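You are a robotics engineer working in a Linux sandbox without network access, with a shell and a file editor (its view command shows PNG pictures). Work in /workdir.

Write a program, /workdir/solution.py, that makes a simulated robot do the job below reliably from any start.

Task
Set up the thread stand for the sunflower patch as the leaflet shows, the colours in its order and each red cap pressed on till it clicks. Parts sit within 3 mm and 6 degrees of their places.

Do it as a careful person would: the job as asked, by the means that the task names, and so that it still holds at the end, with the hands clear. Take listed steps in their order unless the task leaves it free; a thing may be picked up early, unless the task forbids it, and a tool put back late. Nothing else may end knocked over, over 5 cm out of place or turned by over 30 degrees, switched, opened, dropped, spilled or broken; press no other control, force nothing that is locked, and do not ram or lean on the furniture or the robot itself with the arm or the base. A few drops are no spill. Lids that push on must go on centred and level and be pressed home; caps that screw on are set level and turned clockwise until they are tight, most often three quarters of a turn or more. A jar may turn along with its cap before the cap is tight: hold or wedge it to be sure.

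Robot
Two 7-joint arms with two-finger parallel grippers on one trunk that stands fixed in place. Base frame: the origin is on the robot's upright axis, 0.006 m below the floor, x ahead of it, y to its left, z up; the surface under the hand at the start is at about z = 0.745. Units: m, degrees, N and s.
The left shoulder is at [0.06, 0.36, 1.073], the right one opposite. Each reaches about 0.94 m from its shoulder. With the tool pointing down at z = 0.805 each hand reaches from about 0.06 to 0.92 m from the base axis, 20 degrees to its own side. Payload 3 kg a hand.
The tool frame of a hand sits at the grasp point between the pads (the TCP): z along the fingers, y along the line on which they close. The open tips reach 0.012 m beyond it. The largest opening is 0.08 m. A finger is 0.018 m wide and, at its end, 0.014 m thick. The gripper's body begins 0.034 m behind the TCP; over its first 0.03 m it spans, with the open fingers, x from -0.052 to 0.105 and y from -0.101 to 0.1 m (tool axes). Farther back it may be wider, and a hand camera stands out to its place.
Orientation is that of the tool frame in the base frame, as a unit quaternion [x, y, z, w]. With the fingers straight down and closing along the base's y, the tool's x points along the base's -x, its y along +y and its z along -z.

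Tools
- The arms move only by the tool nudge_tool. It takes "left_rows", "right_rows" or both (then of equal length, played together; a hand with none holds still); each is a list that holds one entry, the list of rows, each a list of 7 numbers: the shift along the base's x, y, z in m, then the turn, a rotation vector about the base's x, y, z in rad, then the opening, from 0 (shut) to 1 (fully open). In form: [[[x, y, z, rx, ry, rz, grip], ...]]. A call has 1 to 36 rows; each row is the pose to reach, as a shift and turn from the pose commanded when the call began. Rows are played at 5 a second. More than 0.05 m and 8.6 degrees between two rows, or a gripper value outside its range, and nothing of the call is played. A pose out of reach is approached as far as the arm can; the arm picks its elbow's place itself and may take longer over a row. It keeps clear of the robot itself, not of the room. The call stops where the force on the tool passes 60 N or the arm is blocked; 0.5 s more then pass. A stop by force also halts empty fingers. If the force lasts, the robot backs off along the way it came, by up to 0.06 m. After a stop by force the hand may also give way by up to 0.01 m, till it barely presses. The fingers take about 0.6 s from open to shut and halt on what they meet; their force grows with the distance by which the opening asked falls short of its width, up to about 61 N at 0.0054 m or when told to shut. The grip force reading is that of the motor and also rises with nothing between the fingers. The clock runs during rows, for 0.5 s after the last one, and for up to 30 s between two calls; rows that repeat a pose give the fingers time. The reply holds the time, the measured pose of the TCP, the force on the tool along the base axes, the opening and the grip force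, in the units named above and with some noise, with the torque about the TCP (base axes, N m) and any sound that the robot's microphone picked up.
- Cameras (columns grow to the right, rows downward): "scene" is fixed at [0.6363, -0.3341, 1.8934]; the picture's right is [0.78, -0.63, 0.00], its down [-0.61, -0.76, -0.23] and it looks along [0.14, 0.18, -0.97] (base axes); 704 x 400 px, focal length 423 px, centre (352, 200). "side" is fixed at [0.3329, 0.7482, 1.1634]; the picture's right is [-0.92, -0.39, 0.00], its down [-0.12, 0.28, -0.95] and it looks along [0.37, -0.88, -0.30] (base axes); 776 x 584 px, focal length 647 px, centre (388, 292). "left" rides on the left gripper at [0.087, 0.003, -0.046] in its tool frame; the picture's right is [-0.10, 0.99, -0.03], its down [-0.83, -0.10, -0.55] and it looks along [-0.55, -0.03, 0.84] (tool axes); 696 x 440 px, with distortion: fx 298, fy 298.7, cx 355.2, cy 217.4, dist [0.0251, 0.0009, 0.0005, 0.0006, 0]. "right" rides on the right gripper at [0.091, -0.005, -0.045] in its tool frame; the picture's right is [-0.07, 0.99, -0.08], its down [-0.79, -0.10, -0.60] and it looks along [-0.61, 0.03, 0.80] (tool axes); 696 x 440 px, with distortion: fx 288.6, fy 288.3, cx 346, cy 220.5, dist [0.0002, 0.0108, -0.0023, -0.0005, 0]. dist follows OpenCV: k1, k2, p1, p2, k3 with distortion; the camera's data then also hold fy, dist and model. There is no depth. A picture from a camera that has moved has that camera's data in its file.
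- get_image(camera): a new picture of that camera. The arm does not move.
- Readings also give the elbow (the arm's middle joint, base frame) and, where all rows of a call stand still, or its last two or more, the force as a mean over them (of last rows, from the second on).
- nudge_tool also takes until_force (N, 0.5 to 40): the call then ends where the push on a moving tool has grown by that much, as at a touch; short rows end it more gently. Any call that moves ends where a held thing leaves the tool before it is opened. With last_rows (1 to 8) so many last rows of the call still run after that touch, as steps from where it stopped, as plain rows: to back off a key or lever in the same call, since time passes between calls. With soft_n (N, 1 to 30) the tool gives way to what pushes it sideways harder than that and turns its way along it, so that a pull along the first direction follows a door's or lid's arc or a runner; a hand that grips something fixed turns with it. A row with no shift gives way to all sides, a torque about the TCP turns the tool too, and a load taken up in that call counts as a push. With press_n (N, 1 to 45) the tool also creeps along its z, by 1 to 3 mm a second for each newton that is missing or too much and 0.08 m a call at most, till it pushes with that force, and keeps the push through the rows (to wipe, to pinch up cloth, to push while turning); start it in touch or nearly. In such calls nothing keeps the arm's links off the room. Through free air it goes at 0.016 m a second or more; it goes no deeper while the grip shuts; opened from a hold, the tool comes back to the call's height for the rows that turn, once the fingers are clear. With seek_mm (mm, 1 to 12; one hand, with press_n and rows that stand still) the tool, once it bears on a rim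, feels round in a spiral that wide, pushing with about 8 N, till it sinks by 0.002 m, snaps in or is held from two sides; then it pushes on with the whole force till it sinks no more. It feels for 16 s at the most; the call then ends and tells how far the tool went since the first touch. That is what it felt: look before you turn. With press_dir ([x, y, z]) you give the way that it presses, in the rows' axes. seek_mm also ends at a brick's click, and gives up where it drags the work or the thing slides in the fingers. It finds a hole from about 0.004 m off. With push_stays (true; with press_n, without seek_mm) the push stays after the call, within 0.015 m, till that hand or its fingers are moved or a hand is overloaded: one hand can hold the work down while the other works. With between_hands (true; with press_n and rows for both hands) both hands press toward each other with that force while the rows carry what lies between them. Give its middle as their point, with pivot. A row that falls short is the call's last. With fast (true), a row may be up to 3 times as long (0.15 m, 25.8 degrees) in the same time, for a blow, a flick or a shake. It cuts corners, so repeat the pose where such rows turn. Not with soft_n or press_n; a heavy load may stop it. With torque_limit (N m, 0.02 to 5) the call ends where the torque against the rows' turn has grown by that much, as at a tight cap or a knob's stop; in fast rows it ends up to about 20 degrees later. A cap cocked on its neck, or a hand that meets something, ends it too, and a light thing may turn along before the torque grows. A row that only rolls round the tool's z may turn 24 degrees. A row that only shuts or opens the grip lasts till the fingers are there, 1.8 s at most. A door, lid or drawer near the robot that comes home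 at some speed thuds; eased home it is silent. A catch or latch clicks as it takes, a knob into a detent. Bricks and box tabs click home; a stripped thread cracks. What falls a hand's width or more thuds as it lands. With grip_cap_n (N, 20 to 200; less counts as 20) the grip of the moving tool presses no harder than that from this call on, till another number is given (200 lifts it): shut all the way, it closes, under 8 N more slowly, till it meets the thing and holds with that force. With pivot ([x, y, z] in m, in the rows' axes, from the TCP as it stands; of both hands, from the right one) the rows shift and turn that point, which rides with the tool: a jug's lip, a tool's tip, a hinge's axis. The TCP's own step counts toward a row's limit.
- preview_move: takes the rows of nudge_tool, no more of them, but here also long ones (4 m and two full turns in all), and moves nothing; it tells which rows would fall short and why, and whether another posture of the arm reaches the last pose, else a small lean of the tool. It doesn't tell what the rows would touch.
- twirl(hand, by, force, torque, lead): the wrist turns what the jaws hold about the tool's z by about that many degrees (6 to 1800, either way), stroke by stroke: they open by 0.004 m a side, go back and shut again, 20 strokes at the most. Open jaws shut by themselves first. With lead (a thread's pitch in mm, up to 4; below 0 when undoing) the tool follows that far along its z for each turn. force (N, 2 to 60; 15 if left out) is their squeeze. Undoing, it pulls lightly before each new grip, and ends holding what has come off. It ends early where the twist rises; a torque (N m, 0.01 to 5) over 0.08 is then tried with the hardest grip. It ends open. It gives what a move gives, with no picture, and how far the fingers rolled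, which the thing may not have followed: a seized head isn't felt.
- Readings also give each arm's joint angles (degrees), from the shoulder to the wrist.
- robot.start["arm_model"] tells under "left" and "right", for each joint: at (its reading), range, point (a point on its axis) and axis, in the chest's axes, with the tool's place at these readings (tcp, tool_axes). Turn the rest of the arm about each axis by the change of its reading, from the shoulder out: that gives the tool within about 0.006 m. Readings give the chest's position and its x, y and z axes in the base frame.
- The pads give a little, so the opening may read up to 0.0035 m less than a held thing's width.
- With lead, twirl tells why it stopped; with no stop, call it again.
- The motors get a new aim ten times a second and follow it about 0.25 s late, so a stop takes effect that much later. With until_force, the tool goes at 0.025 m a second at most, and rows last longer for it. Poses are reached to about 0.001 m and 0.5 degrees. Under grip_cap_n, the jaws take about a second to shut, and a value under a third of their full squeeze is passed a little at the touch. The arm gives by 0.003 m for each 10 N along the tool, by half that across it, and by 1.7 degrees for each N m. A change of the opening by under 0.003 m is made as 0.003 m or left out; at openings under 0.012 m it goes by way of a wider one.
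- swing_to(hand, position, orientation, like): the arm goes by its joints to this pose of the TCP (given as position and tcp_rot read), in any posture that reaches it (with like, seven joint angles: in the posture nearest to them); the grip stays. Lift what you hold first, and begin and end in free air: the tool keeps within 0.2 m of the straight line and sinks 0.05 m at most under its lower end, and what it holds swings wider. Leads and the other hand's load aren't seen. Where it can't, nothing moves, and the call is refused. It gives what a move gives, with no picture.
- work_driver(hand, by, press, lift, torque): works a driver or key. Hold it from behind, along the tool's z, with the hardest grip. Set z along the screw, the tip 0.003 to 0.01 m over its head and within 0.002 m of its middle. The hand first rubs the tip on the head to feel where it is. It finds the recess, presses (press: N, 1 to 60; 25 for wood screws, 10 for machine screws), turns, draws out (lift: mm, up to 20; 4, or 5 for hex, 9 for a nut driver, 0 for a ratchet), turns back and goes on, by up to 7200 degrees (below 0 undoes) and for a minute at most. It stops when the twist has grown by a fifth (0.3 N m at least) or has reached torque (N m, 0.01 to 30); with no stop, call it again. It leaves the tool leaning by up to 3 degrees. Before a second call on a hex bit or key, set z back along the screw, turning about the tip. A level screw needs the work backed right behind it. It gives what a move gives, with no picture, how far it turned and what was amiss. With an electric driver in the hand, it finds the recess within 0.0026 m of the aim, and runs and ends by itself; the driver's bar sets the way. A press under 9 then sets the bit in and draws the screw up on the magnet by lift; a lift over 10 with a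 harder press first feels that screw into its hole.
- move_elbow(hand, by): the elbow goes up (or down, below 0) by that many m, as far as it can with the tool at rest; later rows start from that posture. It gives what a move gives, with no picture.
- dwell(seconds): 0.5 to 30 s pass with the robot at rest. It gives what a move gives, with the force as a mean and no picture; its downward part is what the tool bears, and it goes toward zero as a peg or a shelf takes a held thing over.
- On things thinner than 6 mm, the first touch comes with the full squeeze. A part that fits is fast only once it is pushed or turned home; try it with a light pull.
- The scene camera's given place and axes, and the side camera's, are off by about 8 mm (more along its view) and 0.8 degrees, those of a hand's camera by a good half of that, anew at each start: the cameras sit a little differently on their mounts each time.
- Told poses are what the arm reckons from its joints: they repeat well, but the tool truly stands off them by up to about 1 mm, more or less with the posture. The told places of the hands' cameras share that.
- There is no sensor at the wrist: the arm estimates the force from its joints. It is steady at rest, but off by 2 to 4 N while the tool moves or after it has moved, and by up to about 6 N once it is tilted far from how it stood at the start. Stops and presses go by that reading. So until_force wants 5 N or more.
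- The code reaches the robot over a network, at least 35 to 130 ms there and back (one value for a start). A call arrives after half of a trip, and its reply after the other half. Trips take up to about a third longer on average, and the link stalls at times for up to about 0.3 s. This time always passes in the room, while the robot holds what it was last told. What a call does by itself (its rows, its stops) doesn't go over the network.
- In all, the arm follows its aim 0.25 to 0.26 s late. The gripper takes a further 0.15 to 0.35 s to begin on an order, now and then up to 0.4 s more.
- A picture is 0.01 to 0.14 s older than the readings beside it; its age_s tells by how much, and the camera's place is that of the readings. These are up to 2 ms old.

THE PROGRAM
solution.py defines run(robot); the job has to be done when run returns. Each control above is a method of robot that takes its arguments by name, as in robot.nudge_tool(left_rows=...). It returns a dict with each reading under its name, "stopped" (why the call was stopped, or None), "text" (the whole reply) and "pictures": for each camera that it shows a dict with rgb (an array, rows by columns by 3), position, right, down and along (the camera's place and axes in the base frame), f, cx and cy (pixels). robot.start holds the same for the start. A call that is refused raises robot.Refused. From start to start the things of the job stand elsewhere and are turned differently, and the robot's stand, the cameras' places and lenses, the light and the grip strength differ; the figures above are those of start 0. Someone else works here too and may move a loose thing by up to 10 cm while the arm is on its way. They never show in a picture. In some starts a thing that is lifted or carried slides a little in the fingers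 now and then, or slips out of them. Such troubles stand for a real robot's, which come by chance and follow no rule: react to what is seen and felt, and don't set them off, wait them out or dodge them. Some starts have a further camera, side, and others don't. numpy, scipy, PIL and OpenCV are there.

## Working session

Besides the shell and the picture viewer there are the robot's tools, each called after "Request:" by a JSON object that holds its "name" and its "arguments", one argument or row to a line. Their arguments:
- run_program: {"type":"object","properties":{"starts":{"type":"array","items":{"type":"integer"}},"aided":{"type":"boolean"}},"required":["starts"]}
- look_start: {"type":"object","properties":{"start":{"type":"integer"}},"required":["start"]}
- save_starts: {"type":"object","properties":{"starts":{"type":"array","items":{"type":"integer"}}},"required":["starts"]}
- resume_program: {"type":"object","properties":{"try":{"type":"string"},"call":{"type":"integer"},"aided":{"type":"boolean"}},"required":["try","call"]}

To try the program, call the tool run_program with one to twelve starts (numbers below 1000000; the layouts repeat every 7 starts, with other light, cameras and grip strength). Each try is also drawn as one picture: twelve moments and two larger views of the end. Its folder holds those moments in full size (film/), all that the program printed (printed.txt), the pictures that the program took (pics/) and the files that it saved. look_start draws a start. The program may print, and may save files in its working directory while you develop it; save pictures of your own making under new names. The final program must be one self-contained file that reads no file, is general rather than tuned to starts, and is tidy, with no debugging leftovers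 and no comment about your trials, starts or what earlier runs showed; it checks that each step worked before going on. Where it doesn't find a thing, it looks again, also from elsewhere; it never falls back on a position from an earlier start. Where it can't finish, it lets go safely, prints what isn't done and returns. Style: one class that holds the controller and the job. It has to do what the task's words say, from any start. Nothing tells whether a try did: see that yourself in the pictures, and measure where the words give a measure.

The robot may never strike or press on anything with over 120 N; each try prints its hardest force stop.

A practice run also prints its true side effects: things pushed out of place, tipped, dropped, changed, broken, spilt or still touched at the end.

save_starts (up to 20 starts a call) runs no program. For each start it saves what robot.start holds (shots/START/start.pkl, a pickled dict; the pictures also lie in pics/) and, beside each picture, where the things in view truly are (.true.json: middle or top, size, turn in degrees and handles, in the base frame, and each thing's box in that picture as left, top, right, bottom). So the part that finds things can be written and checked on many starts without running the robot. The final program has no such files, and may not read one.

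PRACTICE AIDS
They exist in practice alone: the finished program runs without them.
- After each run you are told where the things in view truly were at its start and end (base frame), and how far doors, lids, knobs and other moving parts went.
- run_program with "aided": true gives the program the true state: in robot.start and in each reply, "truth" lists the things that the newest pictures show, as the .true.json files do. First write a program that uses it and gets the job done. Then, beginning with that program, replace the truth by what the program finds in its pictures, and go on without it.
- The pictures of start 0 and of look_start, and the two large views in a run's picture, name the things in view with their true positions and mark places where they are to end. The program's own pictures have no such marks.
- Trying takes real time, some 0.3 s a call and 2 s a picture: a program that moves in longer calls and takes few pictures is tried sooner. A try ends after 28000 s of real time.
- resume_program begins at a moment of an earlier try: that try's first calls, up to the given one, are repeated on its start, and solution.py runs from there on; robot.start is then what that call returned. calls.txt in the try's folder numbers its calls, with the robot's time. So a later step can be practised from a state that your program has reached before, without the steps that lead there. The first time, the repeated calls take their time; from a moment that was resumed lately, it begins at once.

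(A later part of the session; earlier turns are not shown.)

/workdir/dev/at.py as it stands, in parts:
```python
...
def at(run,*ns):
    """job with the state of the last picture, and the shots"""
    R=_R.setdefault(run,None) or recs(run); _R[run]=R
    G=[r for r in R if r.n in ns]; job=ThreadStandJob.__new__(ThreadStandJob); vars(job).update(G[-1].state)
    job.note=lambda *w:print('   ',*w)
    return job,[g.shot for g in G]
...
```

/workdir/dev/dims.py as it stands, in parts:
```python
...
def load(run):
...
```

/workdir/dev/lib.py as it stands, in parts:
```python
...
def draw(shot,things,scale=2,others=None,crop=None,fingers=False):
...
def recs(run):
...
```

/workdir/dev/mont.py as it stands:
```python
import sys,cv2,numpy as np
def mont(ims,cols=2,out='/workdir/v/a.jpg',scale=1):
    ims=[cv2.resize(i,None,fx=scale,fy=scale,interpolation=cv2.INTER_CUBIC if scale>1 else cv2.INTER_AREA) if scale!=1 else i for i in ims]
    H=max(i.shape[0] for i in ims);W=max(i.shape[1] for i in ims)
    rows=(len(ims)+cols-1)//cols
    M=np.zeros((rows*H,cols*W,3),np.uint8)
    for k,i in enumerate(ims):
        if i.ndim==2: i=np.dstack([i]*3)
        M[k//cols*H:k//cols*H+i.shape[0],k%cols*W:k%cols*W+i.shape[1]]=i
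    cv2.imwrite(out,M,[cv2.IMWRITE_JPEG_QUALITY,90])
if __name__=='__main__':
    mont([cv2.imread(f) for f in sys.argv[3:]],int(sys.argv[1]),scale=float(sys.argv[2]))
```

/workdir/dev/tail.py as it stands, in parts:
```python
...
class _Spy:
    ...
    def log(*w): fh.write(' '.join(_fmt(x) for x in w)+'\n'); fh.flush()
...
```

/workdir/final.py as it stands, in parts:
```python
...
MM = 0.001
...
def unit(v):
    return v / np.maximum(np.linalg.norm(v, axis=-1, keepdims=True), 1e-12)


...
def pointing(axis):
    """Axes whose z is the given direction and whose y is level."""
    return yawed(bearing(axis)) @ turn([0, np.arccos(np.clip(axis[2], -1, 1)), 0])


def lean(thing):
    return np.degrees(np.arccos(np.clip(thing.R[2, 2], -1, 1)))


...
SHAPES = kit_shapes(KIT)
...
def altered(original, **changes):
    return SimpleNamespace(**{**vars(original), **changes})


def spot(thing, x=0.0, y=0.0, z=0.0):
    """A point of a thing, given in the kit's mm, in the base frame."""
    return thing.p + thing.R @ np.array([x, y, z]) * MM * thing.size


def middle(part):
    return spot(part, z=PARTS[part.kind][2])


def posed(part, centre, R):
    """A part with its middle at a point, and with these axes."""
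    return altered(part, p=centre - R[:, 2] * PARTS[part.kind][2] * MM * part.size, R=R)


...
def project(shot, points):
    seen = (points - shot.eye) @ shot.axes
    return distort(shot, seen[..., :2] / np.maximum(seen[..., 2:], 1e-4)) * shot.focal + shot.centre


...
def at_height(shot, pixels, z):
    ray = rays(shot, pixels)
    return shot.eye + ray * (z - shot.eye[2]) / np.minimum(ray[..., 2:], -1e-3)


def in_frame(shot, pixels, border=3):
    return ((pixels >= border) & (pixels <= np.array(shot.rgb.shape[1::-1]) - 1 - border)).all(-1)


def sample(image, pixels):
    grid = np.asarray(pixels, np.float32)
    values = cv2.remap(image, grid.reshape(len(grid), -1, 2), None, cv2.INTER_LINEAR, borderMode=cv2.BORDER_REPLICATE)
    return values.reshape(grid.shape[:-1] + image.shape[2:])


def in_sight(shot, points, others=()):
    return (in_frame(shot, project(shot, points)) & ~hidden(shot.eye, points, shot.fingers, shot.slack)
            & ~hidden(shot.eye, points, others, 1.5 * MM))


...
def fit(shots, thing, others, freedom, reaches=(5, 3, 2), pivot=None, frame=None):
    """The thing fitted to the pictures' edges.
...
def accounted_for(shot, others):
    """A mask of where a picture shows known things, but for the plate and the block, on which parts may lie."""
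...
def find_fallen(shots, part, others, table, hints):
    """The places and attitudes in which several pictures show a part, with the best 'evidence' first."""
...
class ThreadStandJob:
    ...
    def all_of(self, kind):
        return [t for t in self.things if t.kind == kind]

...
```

```bash
cd /workdir && cat dev/lib.py dev/at.py dev/pics.py; grep -n " look " runs/028_start37/log.txt | awk -F'#' '{print $2}' | awk '$1>420' | tr '\n' ';'; ls runs/028_start37/film
```

```text
import glob,pickle,sys,json,time
sys.path.insert(0,'/workdir/dev')
from mont import mont
for _f in sorted(glob.glob('/workdir/src/*.py')): pass
exec(compile(''.join(open(f).read() for f in sorted(glob.glob('/workdir/src/*.py'))),'/workdir/final.py','exec'))
np.set_printoptions(suppress=True,linewidth=200,precision=4)
def draw(shot,things,scale=2,others=None,crop=None,fingers=False):
    im=cv2.resize(np.clip(shot.rgb[:,:,::-1],0,255).astype(np.uint8),None,fx=scale,fy=scale,interpolation=cv2.INTER_CUBIC)
    for t in things:
        e=visible_outline(shot,t,[o for o in (things if others is None else others) if o is not t])
        for u in e.pixels: cv2.circle(im,tuple(np.round(((u+.5)*scale-.5)*16).astype(int)),12,(255,0,255) if t.kind!='cap' else (0,255,0),-1,cv2.LINE_AA,4)
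    if fingers:
        for f in shot.fingers:
            f=altered(f,shape=[altered(s,tone=0) for s in f.shape])
            for u in project(shot,outline(f,shot.eye)[0]): cv2.circle(im,tuple(np.round((u+.5)*scale-.5).astype(int)),1,(0,255,255),-1)
    if crop is not None:
        c,w=crop; u=((project(shot,np.array(c))+.5)*scale).astype(int); w=int(w*scale)
        im=cv2.getRectSubPix(im,(2*w,2*w),(float(u[0]),float(u[1])))
    return im
def recs(run):
    if not run.startswith('/'): run=sorted(glob.glob('/workdir/runs/'+run))[-1]
    R=[pickle.loads(b) for b in pickle.load(open(run+'/recs.pkl','rb'))]
    F=sorted([f for f in glob.glob(run+'/pics/*.png') if not f.split('/')[-1].startswith('000_') and ('left' in f or 'right' in f)],key=lambda f:int(f.split('/')[-1].split('_')[0]))
    if len(F)!=len(R): print('pics',len(F),'recs',len(R)); F=F[len(F)-len(R):]
    out=[]
    for r,f in zip(R,F):
        r['shot'].rgb=cv2.GaussianBlur(cv2.imread(f)[:,:,::-1].astype(np.float32),(0,0),0.8); r['file']=f
        out.append(SimpleNamespace(**r,**r['state']))
        for t in out[-1].things: t.faint=getattr(t,'faint',False); t.snags=getattr(t,'snags',0)
    return out
def truth(n):
    out={}
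    for f in glob.glob(f'/workdir/shots/{n}/pics/*.true.json'):
        for o in json.load(open(f))['things']: out[o['name'],tuple(o['centre'])]=o
    return list(out.values())
import sys; sys.path.insert(0,'/workdir/dev')
from lib import *
_R={}
def at(run,*ns):
    """job with the state of the last picture, and the shots"""
    R=_R.setdefault(run,None) or recs(run); _R[run]=R
    G=[r for r in R if r.n in ns]; job=ThreadStandJob.__new__(ThreadStandJob); vars(job).update(G[-1].state)
    job.note=lambda *w:print('   ',*w)
    return job,[g.shot for g in G]
def poser(job,shots):
    job.in_hand=lambda arm: carried(arm.held,arm.aim[:3],attitude(arm.aim))
# pics.py kinds RUN:n,n ... : pictures with the believed outlines
import sys; sys.path.insert(0,'dev')
from lib import *
ims=[]
for a in sys.argv[2:]:
    run,ns=a.split(':'); R=recs(run)
    for n in ns.split(','):
        r=[r for r in R if r.n==int(n)][0]; held=[x.held.thing for x in r.arms if x.held]
        T=[t for t in r.things if not any(t is h for h in held)]
        ims.append(draw(r.shot,[t for t in T if t.kind in sys.argv[1]],1,T))
mont(ims,2)
423 look right;425 look right;427 look right;429 look right;431 look right;433 look right;435 look right;437 look right;440 look left;443 look right;445 look right;447 look right;450 look right;452 look right;454 look right;457 look left;459 look left;461 look left;463 look left;465 look left;467 look left;469 look left;471 look left;473 look left;475 look left;478 look left;480 look left;483 look right;485 look right;487 look right;489 look right;491 look right;493 look right;496 look left;499 look right;501 look right;503 look right;505 look right;507 look right;509 look right;512 look left;514 look left;516 look left;519 look right;521 look right;523 look right;526 look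 left;528 look left;530 look left;532 look left;534 look left;536 look left;538 look left;540 look left;542 look left;00_0s.png
01_52s.png
02_86s.png
03_127s.png
04_184s.png
05_296s.png
06_435s.png
07_720s.png
08_995s.png
09_1289s.png
10_1435s.png
11_1676s.png
```

```bash
cd /workdir && cat > /tmp/a.py <<'E'
import sys; sys.path.insert(0,'dev')
from lib import *
R=recs('028_start37'); ims=[]
P=np.array([0.599,-0.384,0.743])
for r in R:
    if r.n>420:
        u=project(r.shot,P)
        if in_frame(r.shot,u): print(r.n,u.round())
for n in (423,429,431,433,435,437):
    r=[r for r in R if r.n==n][0]
    im=draw(r.shot,[],1); u=project(r.shot,P).astype(int); cv2.circle(im,tuple(map(int,u)),20,(0,0,255),1); ims.append(im)
mont(ims,2)
E
OMP_NUM_THREADS=1 python3 /tmp/a.py
```

```text
423 [592. 286.]
427 [101. 149.]
429 [687. 373.]
435 [129.  92.]
440 [247. 300.]
450 [469. 212.]
452 [412. 253.]
454 [464.  83.]
461 [ 16. 339.]
467 [175. 388.]
473 [ 19. 401.]
480 [138. 433.]
485 [151.  18.]
489 [180. 237.]
491 [126.  92.]
496 [247. 301.]
499 [689. 374.]
505 [470. 210.]
507 [411. 254.]
509 [461.  85.]
516 [176. 389.]
530 [ 16. 339.]
536 [140. 433.]
542 [ 17. 401.]
```

```bash
cd /workdir && sed -i 's/for n in (423,429,431,433,435,437)/for n in (423,427,440,450,452,454)/' /tmp/a.py && OMP_NUM_THREADS=1 python3 /tmp/a.py >/dev/null; echo ok
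```

```text
ok
```

View /workdir/v/a.jpg

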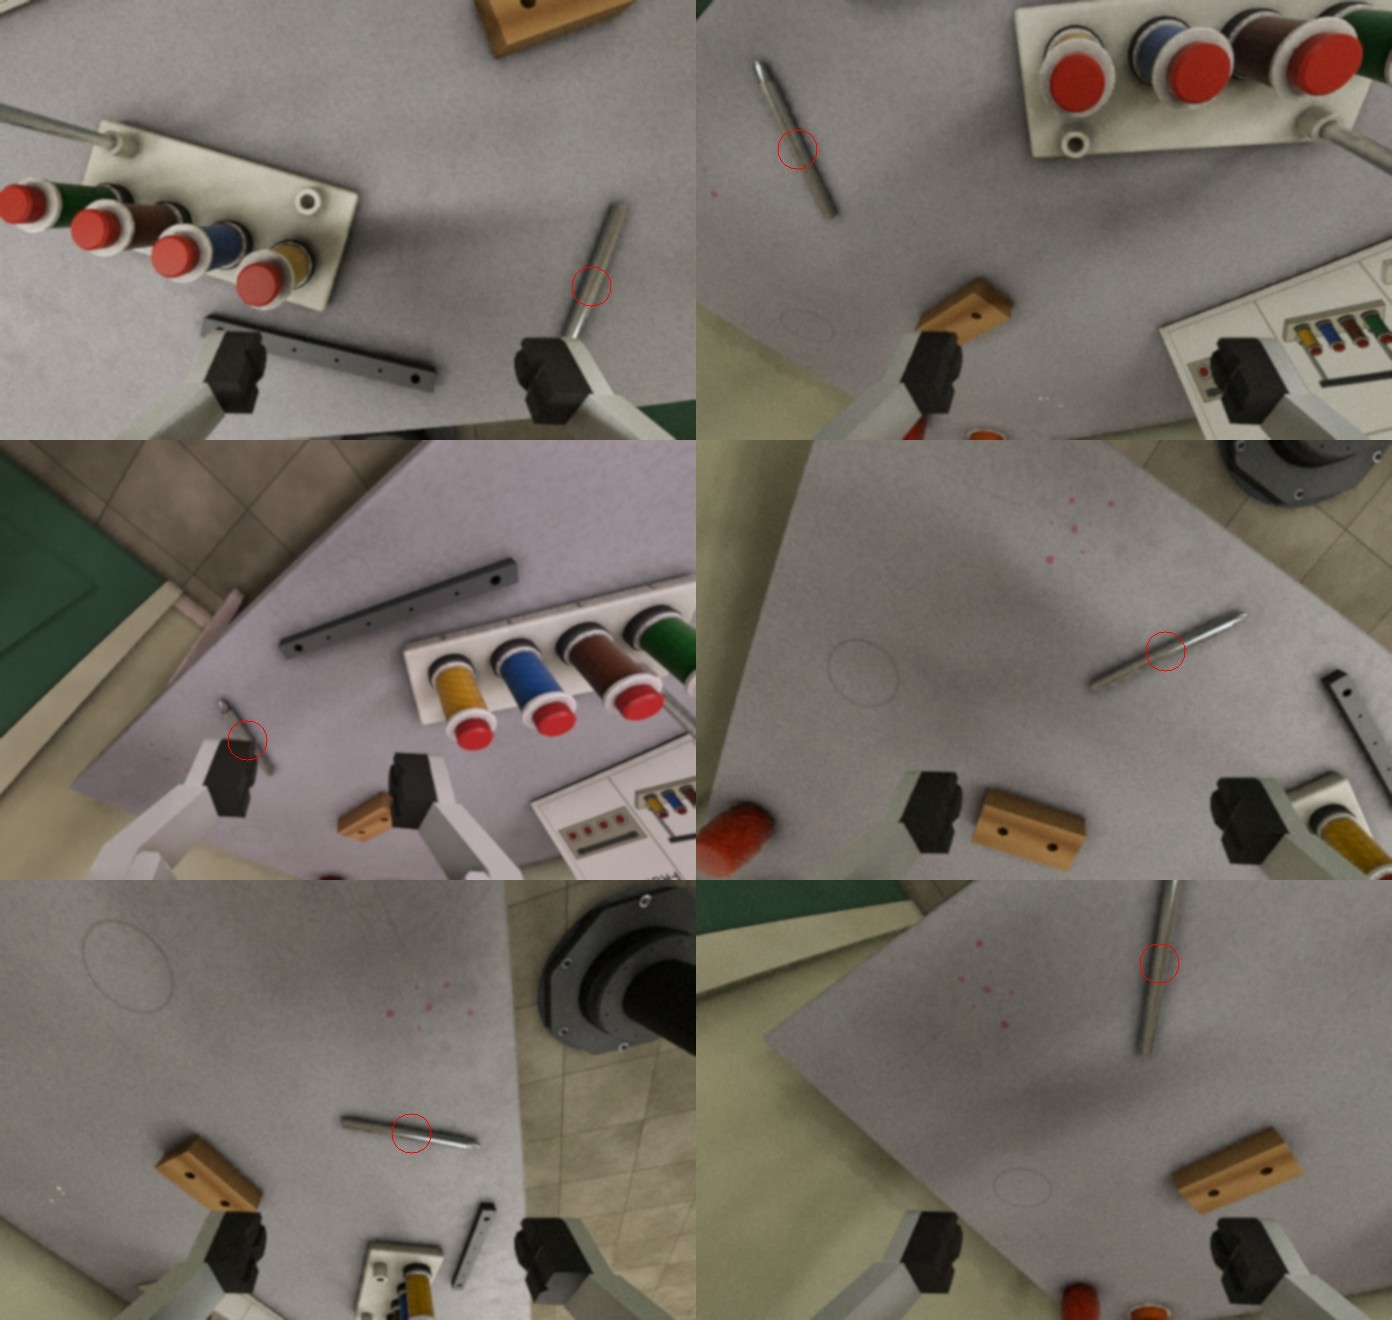

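```bash
cd /workdir && cat > /tmp/a.py <<'E'
import sys; sys.path.insert(0,'dev')
from at import *
for ns in ((423,425,427),(450,452,454),(505,507,509)):
    job,shots=at('028_start37',*ns)
    m=[t for t in job.all_of('mast') if not t.place][0]
    others=job.others(m)
    f=find_fallen(shots,m,others,job.table,[])[0]
    print(ns,middle(f),lean(f),f.evidence)
    g=fit(shots,f,others,(3,3,3,3,3,3,0),(4,3,2),middle(f)); print('   outline',middle(g),g.evidence,g.support,g.share)
E
OMP_NUM_THREADS=1 python3 /tmp/a.py; ls dev; grep -l "find_mast\|find_fallen" dev/*.py /tmp/*.py
```

```text
(423, 425, 427) [ 0.6905 -0.1573  0.8286] 12.078020269536871 0.08926721
   outline [ 0.6904 -0.1577  0.8278] -0.04731884588436026 0.24510385055541992 0.8969072164948454
(450, 452, 454) [ 0.6464 -0.2448  0.8213] 56.57402520987538 0.18186007
   outline [ 0.6462 -0.2446  0.8218] 0.042118306858720055 0.36317746028808007 1.0
(505, 507, 509) [ 0.5985 -0.3853  0.7466] 93.52788858407207 0.06936748
   outline [ 0.6019 -0.3848  0.7442] 0.1847815103271381 0.4982692118108708 1.0
at.py
bar1.py
bar2.py
base0.py
base1.py
brief.sh
cases2.pkl
cases2.py
col1.py
col2.py
dims.py
dims2.py
dims3.py
dims4.py
ed.py
elb.py
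elb2.py
ev.sh
fallen.py
find.pkl
find.py
findset.py
held.pkl
held.py
heldreel.py
heldset.py
kin.py
leaf.py
leaf2.py
lib.py
mastdbg.py
mc.py
mc2.py
mont.py
odd.py
pics.py
prof.py
replan.py
resc2.py
rescue.py
resume.py
show.sh
showheld.py
solution_006.py
tail.py
world.py
zoom.py
dev/fallen.py
/tmp/a.py
```

```bash
cd /workdir && cat dev/find.py dev/findset.py dev/cases2.py dev/mastdbg.py dev/prof.py; ls -la dev/*.pkl
```

```text
import sys,re; sys.path.insert(0,'dev')
from lib import *
def cases(pat):
    for k,c in pickle.load(open('dev/find.pkl','rb')).items():
        if re.search(pat,k):
            job=ThreadStandJob.__new__(ThreadStandJob); vars(job).update(c['state'])
            for t in job.things: t.shape=SHAPES[t.kind]
            for s in c['shots']: s.rgb=s.rgb.astype(np.float32); s.fingers[0].kind='fingers'
            yield k,job,c['shots'],job.things[c['i']],c['truth']
if __name__=='__main__':
    ims=[]
    for k,job,shots,t,T in cases(sys.argv[1]):
        out=[]; job.note=lambda *w:out.append(w); t0=time.time(); f=job.recognise(shots,t)
        c=np.array(T['centre']) if T else t.p
        print(k,'true',c,T and T['tilt'],'vis',sum(in_sight(s,c[None],job.others(t))[0] for s in shots),'->',f and 'err %.0f lean %.0f sup %.2f ev %.2f sc %.2f'%(np.linalg.norm(middle(f)-c)/MM,lean(f),getattr(f,"support",0),f.evidence,getattr(f,'score',0)),'%.0fs'%(time.time()-t0),flush=True)
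        if len(sys.argv)>2: ims+=[draw(s,[f] if f else [],float(sys.argv[2]),job.others(t),crop=(c,170/float(sys.argv[2]))) for s in shots]
    if ims: mont([ims[3*j+i] for i in range(3) for j in range(len(ims)//3)],len(ims)//3)
# collects the first search after each LOST of the runs
import sys,re,os; sys.path.insert(0,'dev')
from lib import *
S=pickle.load(open('dev/find.pkl','rb')) if os.path.exists('dev/find.pkl') else {}
for run in sys.argv[1:]:
    run=run.split('/')[-1]; R=recs(run); n=0
    for l in open(f'runs/{run}/log.txt'):
        if l.startswith('  #'): n=int(l.split()[0][1:])
        if 'LOST' in l:
            kind=l.split()[2]; G=[r for r in R if r.n>n][:3]; before=[r for r in R if r.n<n][-1]; r=G[-1]
            i=max((i for i,t in enumerate(r.things) if t.kind==kind),key=lambda i:np.linalg.norm(r.things[i].p-before.things[i].p))
            known=[middle(t) for j,t in enumerate(r.things) if t.kind==kind and j!=i]
            TT=[t for x in [r for r in R if r.n>n][:12] for t in x.truth or [] if t['name'].endswith(kind) and min([np.linalg.norm(k-t['centre']) for k in known]+[1])>.015]
            for g in G: g.shot.rgb=g.shot.rgb.astype(np.float16)
            S[f'{run}:{n}:{kind}']=dict(shots=[g.shot for g in G],state=r.state,i=i,truth=TT[0] if TT else None,start=int(run.split('start')[1]))
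pickle.dump(S,open('dev/find.pkl','wb')); print(len(S))
# stores jobs with the fallen thing where it was found
import sys; sys.path.insert(0,'dev')
from find import *
out={}
for k,job,shots,t,T in cases('.'):
    f=job.recognise(shots,t)
    if lean(f)>8 or f.p[2]>job.table+.005:
        print(k,lean(f),middle(f),T['centre'],flush=True); t.p,t.R=f.p,f.R; out[k]=(vars(job),t,shots[0])
pickle.dump(out,open('dev/cases2.pkl','wb'))
import sys; sys.path.insert(0,'dev')
from lib import *
run=sys.argv[1]; lo,hi=int(sys.argv[2]),int(sys.argv[3]); kind=sys.argv[4] if len(sys.argv)>4 else 'mast'
for r in recs(run):
    if not lo<=r.n<=hi: continue
    H=[a for a in r.arms if a.held]
    if not H: continue
    a=H[0]; t=carried(a.held,a.aim[:3],attitude(a.aim))
    TT=[x for x in r.truth or [] if x['name'].endswith(kind)]
    S=[x for x in r.truth or [] if 'base' in x['name']]
    if not TT: print(r.n,r.shot.hand,'none'); continue
    x=min(TT,key=lambda x:np.linalg.norm(middle(t)-x['centre']))
    print(r.n,r.shot.hand,'true-believed',((x['centre']-middle(t))/MM).round(1),'tilt',x['tilt'],'bel %.1f'%lean(t),'hold',(a.held.p/MM).round(1),'aim',a.aim[3:].round(1),S and ((S[0]['centre']-r.stand.p)[:2]/MM).round(1))
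import sys; sys.path.insert(0,'dev')
from lib import *
R={r.n:r for r in recs('005_start0')}
for n in (96,108,125,138):
    r=R[n]; s=r.shot; arm=[a for a in r.arms if a.hand==s.hand][0]; t=carried(arm.held,s.p,s.R)
    raw=cv2.imread(r.file)[:,:,::-1].astype(np.float32)
    d=unit(flat(s.eye-t.p))
    print(n,'radial profile on bottom flange top')
    rr=np.arange(13,24.1,.75)
    for ang in (0,50):
        P=t.p+(rr[:,None]*(yawed(ang)@d)+2.5*UP)*MM*t.size
        c=sample(raw,project(s,P)); print('  ',ang,' '.join('%.1f:%d/%d'%(a,v.mean(),v.max()-v.min()) for a,v in zip(rr,c)))
-rw-r--r-- 1 agent agent  51611591 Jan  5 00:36 dev/cases2.pkl
-rw-r--r-- 1 agent agent 138321554 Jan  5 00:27 dev/find.pkl
-rw-r--r-- 1 agent agent   3430375 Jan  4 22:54 dev/held.pkl
```

```bash
cd /workdir && cat > dev/mastset.py <<'E'
# all three-view searches for a mast, with the place where it truly lay
import sys,re,os; sys.path.insert(0,'dev')
from lib import *
S={}
for k,c in pickle.load(open('dev/find.pkl','rb')).items():
    if k.endswith('mast'): S[k]=c; print(k,c['truth'] and (c['truth']['centre'],c['truth']['tilt']))
for run in sorted(glob.glob('runs/02[58]_*')):
    run=run.split('/')[-1]; n=0; R=None
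    for l in open(f'runs/{run}/log.txt'):
        if l.startswith('  #'): n=int(l.split()[0][1:])
        if 'LOST mast' in l or 'found again mast' in l or 'gripped mast' in l or 'drag mast' in l: print(run,n,l.strip()[:110])
E
python3 dev/mastset.py
```

```text
013_start0:143:mast ([1.055, -0.131, 0.751], 90)
013_start1:142:mast ([0.786, 0.071, 0.754], 90)
013_start2:157:mast ([0.895, -0.141, 0.743], 90)
013_start4:141:mast ([0.875, 0.012, 0.754], 90)
013_start5:133:mast ([0.842, -0.182, 0.737], 90)
025_start39 237 [53] gripped mast 11.4000 11.2164 [ 0.3137 -0.1767  0.1442]
025_start39 253 [54] gripped mast 11.4000 11.2164 [ 0.1232  0.1451 -0.4558]
025_start39 258 [54] LOST mast [ 0.8086 -0.1238  0.9595 -7.1732 28.2856  0.1526]
025_start39 271 [64] found again mast [ 0.8091 -0.1235  0.7476] [ 0.7928 -0.1175  0.7847] 103.2143
025_start39 275 [77] gripped mast 10.5000 11.2164 [ 0.3014  0.4068 -0.094 ]
025_start39 284 [80] gripped mast 11.4000 11.2164 [-0.2504  0.1262  0.3439]
025_start40 353 [262] gripped mast 11.2000 10.8970 [ 0.5628  0.0589 -0.3406]
025_start40 370 [263] gripped mast 11.2000 10.8970 [ 0.225  -0.0847 -0.3406]
025_start40 375 [263] LOST mast [ 0.7907 -0.2006  0.9584 -3.2511 28.1351 -0.2484]
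025_start40 388 [272] found again mast [ 0.7902 -0.2011  0.7317] [ 0.786  -0.3422  0.7369] 90.0000
025_start40 393 [276] gripped mast 9.9000 10.8970 [-0.2294  0.1662 -0.1035]
025_start40 405 [284] found again mast [0.5776 0.0771 0.7372] [0.5618 0.0767 0.7369] 90.0000
025_start40 413 [294] found again mast [0.5618 0.0767 0.7369] [0.5758 0.0799 0.7369] 90.0000
025_start40 417 [300] gripped mast 9.9000 10.8970 [-0.2952 -0.2528  0.0965]
025_start40 425 [302] gripped mast 11.2000 10.8970 [-0.3055  0.087   0.2725]
025_start42 289 [131] gripped mast 11.2000 11.0775 [ 0.2403 -0.1459 -0.2657]
025_start42 305 [132] gripped mast 11.2000 11.0775 [ 0.1997 -0.2365 -0.3657]
025_start42 310 [132] LOST mast [ 0.7831 -0.1509  0.9561 -2.9735 27.5468 -0.097 ]
025_start42 374 [178] found again mast [ 0.7822 -0.1511  0.7453] [ 1.0794 -0.1238  0.7505] 90.0000
025_start43 250 [58] gripped mast 11.5000 11.2218 [-0.0364 -0.1516  0.022 ]
025_start43 267 [59] gripped mast 11.5000 11.2218 [0.2552 0.1776 0.148 ]
025_start43 272 [59] LOST mast [ 0.8027  0.2498  0.9607  8.6206 27.9596 -0.0194]
025_start43 293 [71] found again mast [0.8023 0.2497 0.73  ] [0.9182 0.1594 0.7442] 93.7405
025_start43 298 [72] gripped mast 11.5000 11.2218 [ 0.1303 -0.0225  0.122 ]
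025_start43 315 [74] gripped mast 11.5000 11.2218 [ 0.6195 -0.1218 -0.052 ]
025_start44 244 [49] gripped mast 11.7000 11.4104 [ 0.2713 -0.2189 -0.1954]
025_start44 249 [49] LOST mast [ 0.8686 -0.1193  0.9587  1.7508 28.1268 -0.0842]
025_start44 256 [54] found again mast [ 0.8685 -0.1195  0.7376] [ 0.909  -0.2007  0.743 ] 90.0000
025_start44 256 [54] drag mast right [ 0.9068 -0.1904  0.7587 30.     28.      0.    ] [-0.0229 -0.0662  0.    ]
025_start44 267 [59] found again mast [ 0.909  -0.2007  0.743 ] [ 0.9403 -0.2394  0.743 ] 90.0000
025_start44 271 [59] gripped mast 11.7000 11.4104 [-0.2194  0.2695 -0.0954]
028_start27 277 [143] gripped mast 11.2000 11.0418 [0.0885 0.2786 0.0161]
028_start27 282 [144] LOST mast [ 0.835  -0.0969  0.9772 -6.8927 28.0548 -0.168 ]
028_start27 289 [148] found again mast [ 0.8348 -0.0972  0.7485] [ 0.8823 -0.137   0.7538] 90.0000
028_start27 289 [149] drag mast right [ 0.8866 -0.1214  0.7743 15.     22.      0.    ] [ 0.0005 -0.01    0.    ]
028_start27 300 [153] found again mast [ 0.8823 -0.137   0.7538] [ 0.8715 -0.1394  0.7538] 90.0000
028_start27 305 [155] gripped mast 11.2000 11.0418 [-0.2009  0.025  -0.0839]
028_start32 243 [99] gripped mast 11.0000 11.2051 [-0.2792 -0.1577 -0.1125]
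028_start32 260 [100] gripped mast 11.4000 11.2051 [ 0.0539 -0.4739 -0.0125]
028_start32 265 [101] LOST mast [ 0.8088 -0.1229  0.9675  2.8364 28.2671 -0.0048]
028_start32 272 [105] found again mast [ 0.8092 -0.1229  0.7491] [ 0.8529 -0.2123  0.7545] 90.0000
028_start32 272 [116] drag mast right [ 0.858  -0.1965  0.7751 15.     22.      0.    ] [0.0001 0.02   0.    ]
028_start32 283 [121] found again mast [ 0.8529 -0.2123  0.7545] [ 0.8412 -0.2097  0.7545] 90.0000
028_start32 283 [126] drag mast right [ 0.8493 -0.1627  0.7738 15.     11.      0.    ] [0.0005 0.07   0.    ]
028_start32 300 [135] found again mast [ 0.8412 -0.2097  0.7545] [ 0.8382 -0.1945  0.7545] 90.0000
028_start32 300 [136] drag mast right [   0.8274   -0.1827    0.7721 -165.        0.        0.    ] [ 0.0052 -0.1199  0.    ]
028_start32 310 [140] found again mast [ 0.8382 -0.1945  0.7545] [ 0.8414 -0.3145  0.7545] 90.0000
028_start32 314 [142] gripped mast 10.0000 11.2051 [ 0.5851 -0.4399 -0.1629]
028_start32 322 [144] gripped mast 11.6000 11.2051 [-0.051  -0.9626 -0.1504]
028_start33 418 [459] gripped mast 11.2000 10.9086 [ 0.2697 -0.0054  0.2952]
028_start33 434 [461] gripped mast 11.2000 10.9086 [-0.1582 -0.4347 -0.1048]
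028_start33 439 [461] LOST mast [  0.8565  -0.276    0.9551 -18.2215  27.6346   0.0986]
028_start33 499 [506] found again mast [ 0.8556 -0.2755  0.7286] [ 0.8547 -0.2066  0.763 ] 93.8320
028_start33 504 [511] gripped mast 10.4000 10.9086 [0.3235 0.0151 0.8671]
028_start33 524 [522] found again mast [0.77   0.218  0.7417] [0.7087 0.0827 0.7379] 90.0000
028_start33 528 [527] gripped mast 10.4000 10.9086 [ 0.1898 -0.1779  2.0686]
028_start33 536 [529] gripped mast 11.2000 10.9086 [-0.2002 -0.2009  0.1961]
028_start35 273 [123] gripped mast 11.2000 11.0399 [ 0.0376 -0.1521 -0.4223]
028_start35 278 [123] LOST mast [ 0.8878 -0.0516  0.9756 -1.02   41.8373 -0.1009]
028_start35 355 [170] found again mast [ 0.8874 -0.0518  0.7471] [ 1.0644 -0.0475  0.7523] 90.0000
028_start35 360 [171] gripped mast 11.2000 11.0399 [ 0.6247  0.0158 -0.0223]
028_start36 245 [57] gripped mast 11.5000 11.2134 [ 0.4699 -0.3334  0.053 ]
028_start36 262 [59] gripped mast 11.4000 11.2134 [-0.3551 -0.3464  0.5863]
028_start36 267 [59] LOST mast [ 0.8035  0.2727  0.9426  9.8563 27.6283 -0.2966]
028_start36 276 [62] found again mast [0.8037 0.2721 0.7296] [0.8048 0.2984 0.7562] 98.9955
028_start36 280 [66] gripped mast 10.6000 11.2134 [ 0.3272 -0.1837  0.1476]
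028_start36 290 [68] gripped mast 11.4000 11.2134 [ 0.2642 -0.0193 -0.4858]
028_start36 310 [69] gripped mast 11.5000 11.2134 [-0.5726 -0.0924 -0.1137]
028_start36 328 [71] gripped mast 11.5000 11.2134 [-0.018  -0.2961  0.453 ]
028_start37 399 [389] gripped mast 11.8000 11.4165 [ 0.5834 -0.1833  0.0127]
028_start37 415 [390] gripped mast 11.8000 11.4165 [ 0.3405  0.2231 -0.4873]
028_start37 420 [391] LOST mast [  0.769   -0.2221   0.959  -10.4621  28.2588  -0.2062]
028_start37 480 [450] found again mast [ 0.7695 -0.2227  0.7374] [ 0.665  -0.1835  0.779 ] 56.5740
028_start37 542 [495] found again mast [ 0.665  -0.1835  0.779 ] [ 0.7646 -0.0188  0.7545] 90.0000
```

```bash
cd /workdir && cat > dev/mastset.py <<'E'
# all three-view searches for a mast, with the place where it lay
import sys,re,os; sys.path.insert(0,'dev')
from lib import *
S={}
def add(k,shots,things,mast,table,truth):
    others=[t for t in things if t is not mast]
    for t in things: t.shape=SHAPES[t.kind]
    shots=[altered(s,known=accounted_for(s,others).astype(np.uint8),rgb=s.rgb.astype(np.float16)) for s in shots]
    pts=np.array([spot(truth,z=z) for z in range(5,156,10)])
    vis=[round(in_sight(s,pts,others).mean(),2) for s in shots]
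    S[k]=SimpleNamespace(shots=shots,others=others,mast=mast,table=table,truth=truth,vis=vis); print(k,middle(truth),round(lean(truth)),vis,flush=True)
for k,c in pickle.load(open('dev/find.pkl','rb')).items():
    if k.endswith('mast'):
        for s in c['shots']: s.rgb=s.rgb.astype(np.float32); s.fingers[0].kind='fingers'
        T=c['state']['things']; m=T[c['i']]
        for t in T: t.shape=SHAPES[t.kind]
        f=find_fallen(c['shots'],m,[t for t in T if t is not m],c['state']['table'],[])[0]
        if np.linalg.norm(middle(f)-c['truth']['centre'])<.015: add(k,c['shots'],T,m,c['state']['table'],f)
        else: print('miss',k)
for run in sorted(glob.glob('runs/02[58]_*')):
    run=run.split('/')[-1]; n=0; R=None; begin=None
    for l in open(f'runs/{run}/log.txt'):
        if l.startswith('  #'): n=int(l.split()[0][1:])
        if 'LOST mast' in l: begin=n
        if 'found again mast' in l:
            R=R or recs(run); B=[r for r in R if r.n<=n]; A=[r for r in R if r.n>n]
            if run=='028_start37':
                if begin is None: continue
                i=[i for i,t in enumerate(B[-1].things) if t.kind=='mast' and not t.place][0]
                s=[r.shot for r in R if r.n==450][0]; e=at_height(s,np.array([[1092-696,687-440],[1246-696,615-440.]]),B[-1].table+.0057)
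                truth=posed(B[-1].things[i],e.mean(0),pointing(unit(e[1]-e[0]))); print(np.linalg.norm(e[1]-e[0]))
            elif not A: begin=None; continue
            else:
                i=max((i for i,t in enumerate(B[-1].things) if t.kind=='mast'),key=lambda i:np.linalg.norm(A[0].things[i].p-B[-1].things[i].p))
                truth=A[0].things[i]
            G=[r for r in B if r.n>begin] if begin else B[-3:]
            for j in range(len(G)-3,-1,-3):
                add(f'{run}:{G[j].n}',[g.shot for g in G[j:j+3]],G[j+2].things,G[j+2].things[i],G[j].table,truth)
            begin=None
pickle.dump(S,open('dev/masts.pkl','wb'))
E
OMP_NUM_THREADS=1 python3 dev/mastset.py
```

```text
013_start0:143:mast [ 1.0537 -0.13    0.7504] 90 [np.float64(1.0), np.float64(1.0), np.float64(1.0)]
013_start1:142:mast [0.7864 0.0705 0.7525] 90 [np.float64(1.0), np.float64(1.0), np.float64(1.0)]
013_start2:157:mast [ 0.8962 -0.1409  0.7416] 90 [np.float64(1.0), np.float64(1.0), np.float64(1.0)]
013_start4:141:mast [0.8718 0.01   0.7539] 90 [np.float64(1.0), np.float64(1.0), np.float64(1.0)]
013_start5:133:mast [ 0.8422 -0.1809  0.7369] 90 [np.float64(1.0), np.float64(1.0), np.float64(1.0)]
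025_start39:267 [ 0.7863 -0.1906  0.7675] 103 [np.float64(1.0), np.float64(1.0), np.float64(0.62)]
025_start39:261 [ 0.7863 -0.1906  0.7675] 103 [np.float64(1.0), np.float64(0.94), np.float64(0.12)]
025_start40:384 [ 0.858  -0.3285  0.7369] 90 [np.float64(1.0), np.float64(1.0), np.float64(1.0)]
025_start40:378 [ 0.858  -0.3285  0.7369] 90 [np.float64(1.0), np.float64(1.0), np.float64(1.0)]
025_start40:400 [0.6337 0.0912 0.7369] 90 [np.float64(1.0), np.float64(1.0), np.float64(1.0)]
025_start40:409 [0.6478 0.0935 0.7369] 90 [np.float64(1.0), np.float64(1.0), np.float64(1.0)]
025_start43:289 [0.9352 0.2328 0.7392] 94 [np.float64(1.0), np.float64(1.0), np.float64(1.0)]
025_start43:282 [0.9352 0.2328 0.7392] 94 [np.float64(0.19), np.float64(0.56), np.float64(0.0)]
025_start43:275 [0.9352 0.2328 0.7392] 94 [np.float64(1.0), np.float64(1.0), np.float64(1.0)]
025_start44:252 [ 0.9341 -0.1282  0.743 ] 90 [np.float64(1.0), np.float64(1.0), np.float64(1.0)]
025_start44:263 [ 0.9898 -0.1808  0.743 ] 90 [np.float64(1.0), np.float64(1.0), np.float64(1.0)]
028_start27:285 [ 0.8783 -0.0629  0.7538] 90 [np.float64(1.0), np.float64(1.0), np.float64(1.0)]
028_start27:296 [ 0.8732 -0.0652  0.7538] 90 [np.float64(1.0), np.float64(1.0), np.float64(1.0)]
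028_start32:268 [ 0.8532 -0.137   0.7545] 90 [np.float64(1.0), np.float64(1.0), np.float64(1.0)]
028_start32:279 [ 0.8418 -0.1344  0.7545] 90 [np.float64(1.0), np.float64(1.0), np.float64(1.0)]
028_start32:296 [ 0.8349 -0.1192  0.7545] 90 [np.float64(1.0), np.float64(0.94), np.float64(1.0)]
028_start32:306 [ 0.8394 -0.2392  0.7545] 90 [np.float64(1.0), np.float64(1.0), np.float64(1.0)]
028_start33:495 [ 0.8247 -0.2734  0.7581] 94 [np.float64(0.0), np.float64(0.0), np.float64(0.0)]
028_start33:489 [ 0.8247 -0.2734  0.7581] 94 [np.float64(0.0), np.float64(0.0), np.float64(0.0)]
028_start33:483 [ 0.8247 -0.2734  0.7581] 94 [np.float64(0.0), np.float64(0.0), np.float64(0.44)]
028_start33:476 [ 0.8247 -0.2734  0.7581] 94 [np.float64(0.0), np.float64(0.0), np.float64(0.06)]
028_start33:468 [ 0.8247 -0.2734  0.7581] 94 [np.float64(0.62), np.float64(0.94), np.float64(0.31)]
028_start33:460 [ 0.8247 -0.2734  0.7581] 94 [np.float64(0.75), np.float64(0.69), np.float64(0.69)]
028_start33:454 [ 0.8247 -0.2734  0.7581] 94 [np.float64(0.81), np.float64(1.0), np.float64(0.0)]
028_start33:448 [ 0.8247 -0.2734  0.7581] 94 [np.float64(1.0), np.float64(0.62), np.float64(0.12)]
028_start33:442 [ 0.8247 -0.2734  0.7581] 94 [np.float64(1.0), np.float64(1.0), np.float64(0.38)]
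028_start33:520 [0.7376 0.1502 0.7379] 90 [np.float64(1.0), np.float64(1.0), np.float64(1.0)]
028_start35:351 [ 1.0216 -0.1082  0.7523] 90 [np.float64(0.0), np.float64(0.0), np.float64(0.0)]
028_start35:345 [ 1.0216 -0.1082  0.7523] 90 [np.float64(0.0), np.float64(0.0), np.float64(0.0)]
028_start35:338 [ 1.0216 -0.1082  0.7523] 90 [np.float64(0.0), np.float64(1.0), np.float64(0.0)]
028_start35:332 [ 1.0216 -0.1082  0.7523] 90 [np.float64(0.31), np.float64(0.75), np.float64(0.0)]
028_start35:324 [ 1.0216 -0.1082  0.7523] 90 [np.float64(0.0), np.float64(0.0), np.float64(0.12)]
028_start35:310 [ 1.0216 -0.1082  0.7523] 90 [np.float64(0.0), np.float64(1.0), np.float64(0.5)]
028_start35:303 [ 1.0216 -0.1082  0.7523] 90 [np.float64(0.38), np.float64(0.44), np.float64(0.25)]
028_start35:296 [ 1.0216 -0.1082  0.7523] 90 [np.float64(1.0), np.float64(1.0), np.float64(1.0)]
028_start35:289 [ 1.0216 -0.1082  0.7523] 90 [np.float64(1.0), np.float64(1.0), np.float64(1.0)]
028_start35:281 [ 1.0216 -0.1082  0.7523] 90 [np.float64(0.81), np.float64(1.0), np.float64(1.0)]
028_start36:271 [0.8272 0.3694 0.7444] 99 [np.float64(1.0), np.float64(1.0), np.float64(1.0)]
0.153957381003356
028_start37:475 [ 0.6    -0.3834  0.7431] 90 [np.float64(0.0), np.float64(0.0), np.float64(0.0)]
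028_start37:469 [ 0.6    -0.3834  0.7431] 90 [np.float64(0.0), np.float64(0.0), np.float64(0.75)]
028_start37:463 [ 0.6    -0.3834  0.7431] 90 [np.float64(0.0), np.float64(0.0), np.float64(0.0)]
028_start37:457 [ 0.6    -0.3834  0.7431] 90 [np.float64(0.0), np.float64(0.0), np.float64(0.5)]
028_start37:450 [ 0.6    -0.3834  0.7431] 90 [np.float64(1.0), np.float64(1.0), np.float64(0.81)]
028_start37:443 [ 0.6    -0.3834  0.7431] 90 [np.float64(0.12), np.float64(0.38), np.float64(0.0)]
028_start37:435 [ 0.6    -0.3834  0.7431] 90 [np.float64(1.0), np.float64(0.0), np.float64(0.5)]
028_start37:429 [ 0.6    -0.3834  0.7431] 90 [np.float64(0.31), np.float64(0.0), np.float64(0.19)]
028_start37:423 [ 0.6    -0.3834  0.7431] 90 [np.float64(0.69), np.float64(0.0), np.float64(1.0)]
```

```bash
cd /workdir && cat > /tmp/a.py <<'E'
import sys; sys.path.insert(0,'dev')
from lib import *
S=pickle.load(open('dev/masts.pkl','rb')); ims=[]
for k,c in S.items():
    if sum(c.vis)<2.3: continue
    row=[]
    for s in c.shots:
        s.rgb=s.rgb.astype(np.float32)
        pts=np.array([spot(c.truth,z=z) for z in np.arange(-20,176,1.)]); ax=c.truth.R[:,2]
        across=unit(np.cross(ax,s.eye-pts))
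        im=sample(s.rgb,project(s,pts[:,None]+across[:,None]*np.arange(-16,16.1,1)[:,None]*MM))
        row.append(im[:,:,::-1].astype(np.uint8))
    im=cv2.resize(np.hstack(row+[0*row[0][:,:3]]),None,fx=1.5,fy=1.5); cv2.putText(im,k.replace('_start',' ').replace(':mast',''),(2,12),0,.42,(0,255,255)); ims.append(im)
print(len(ims)); mont(ims,9)
E
OMP_NUM_THREADS=1 python3 /tmp/a.py
```

```text
27
```

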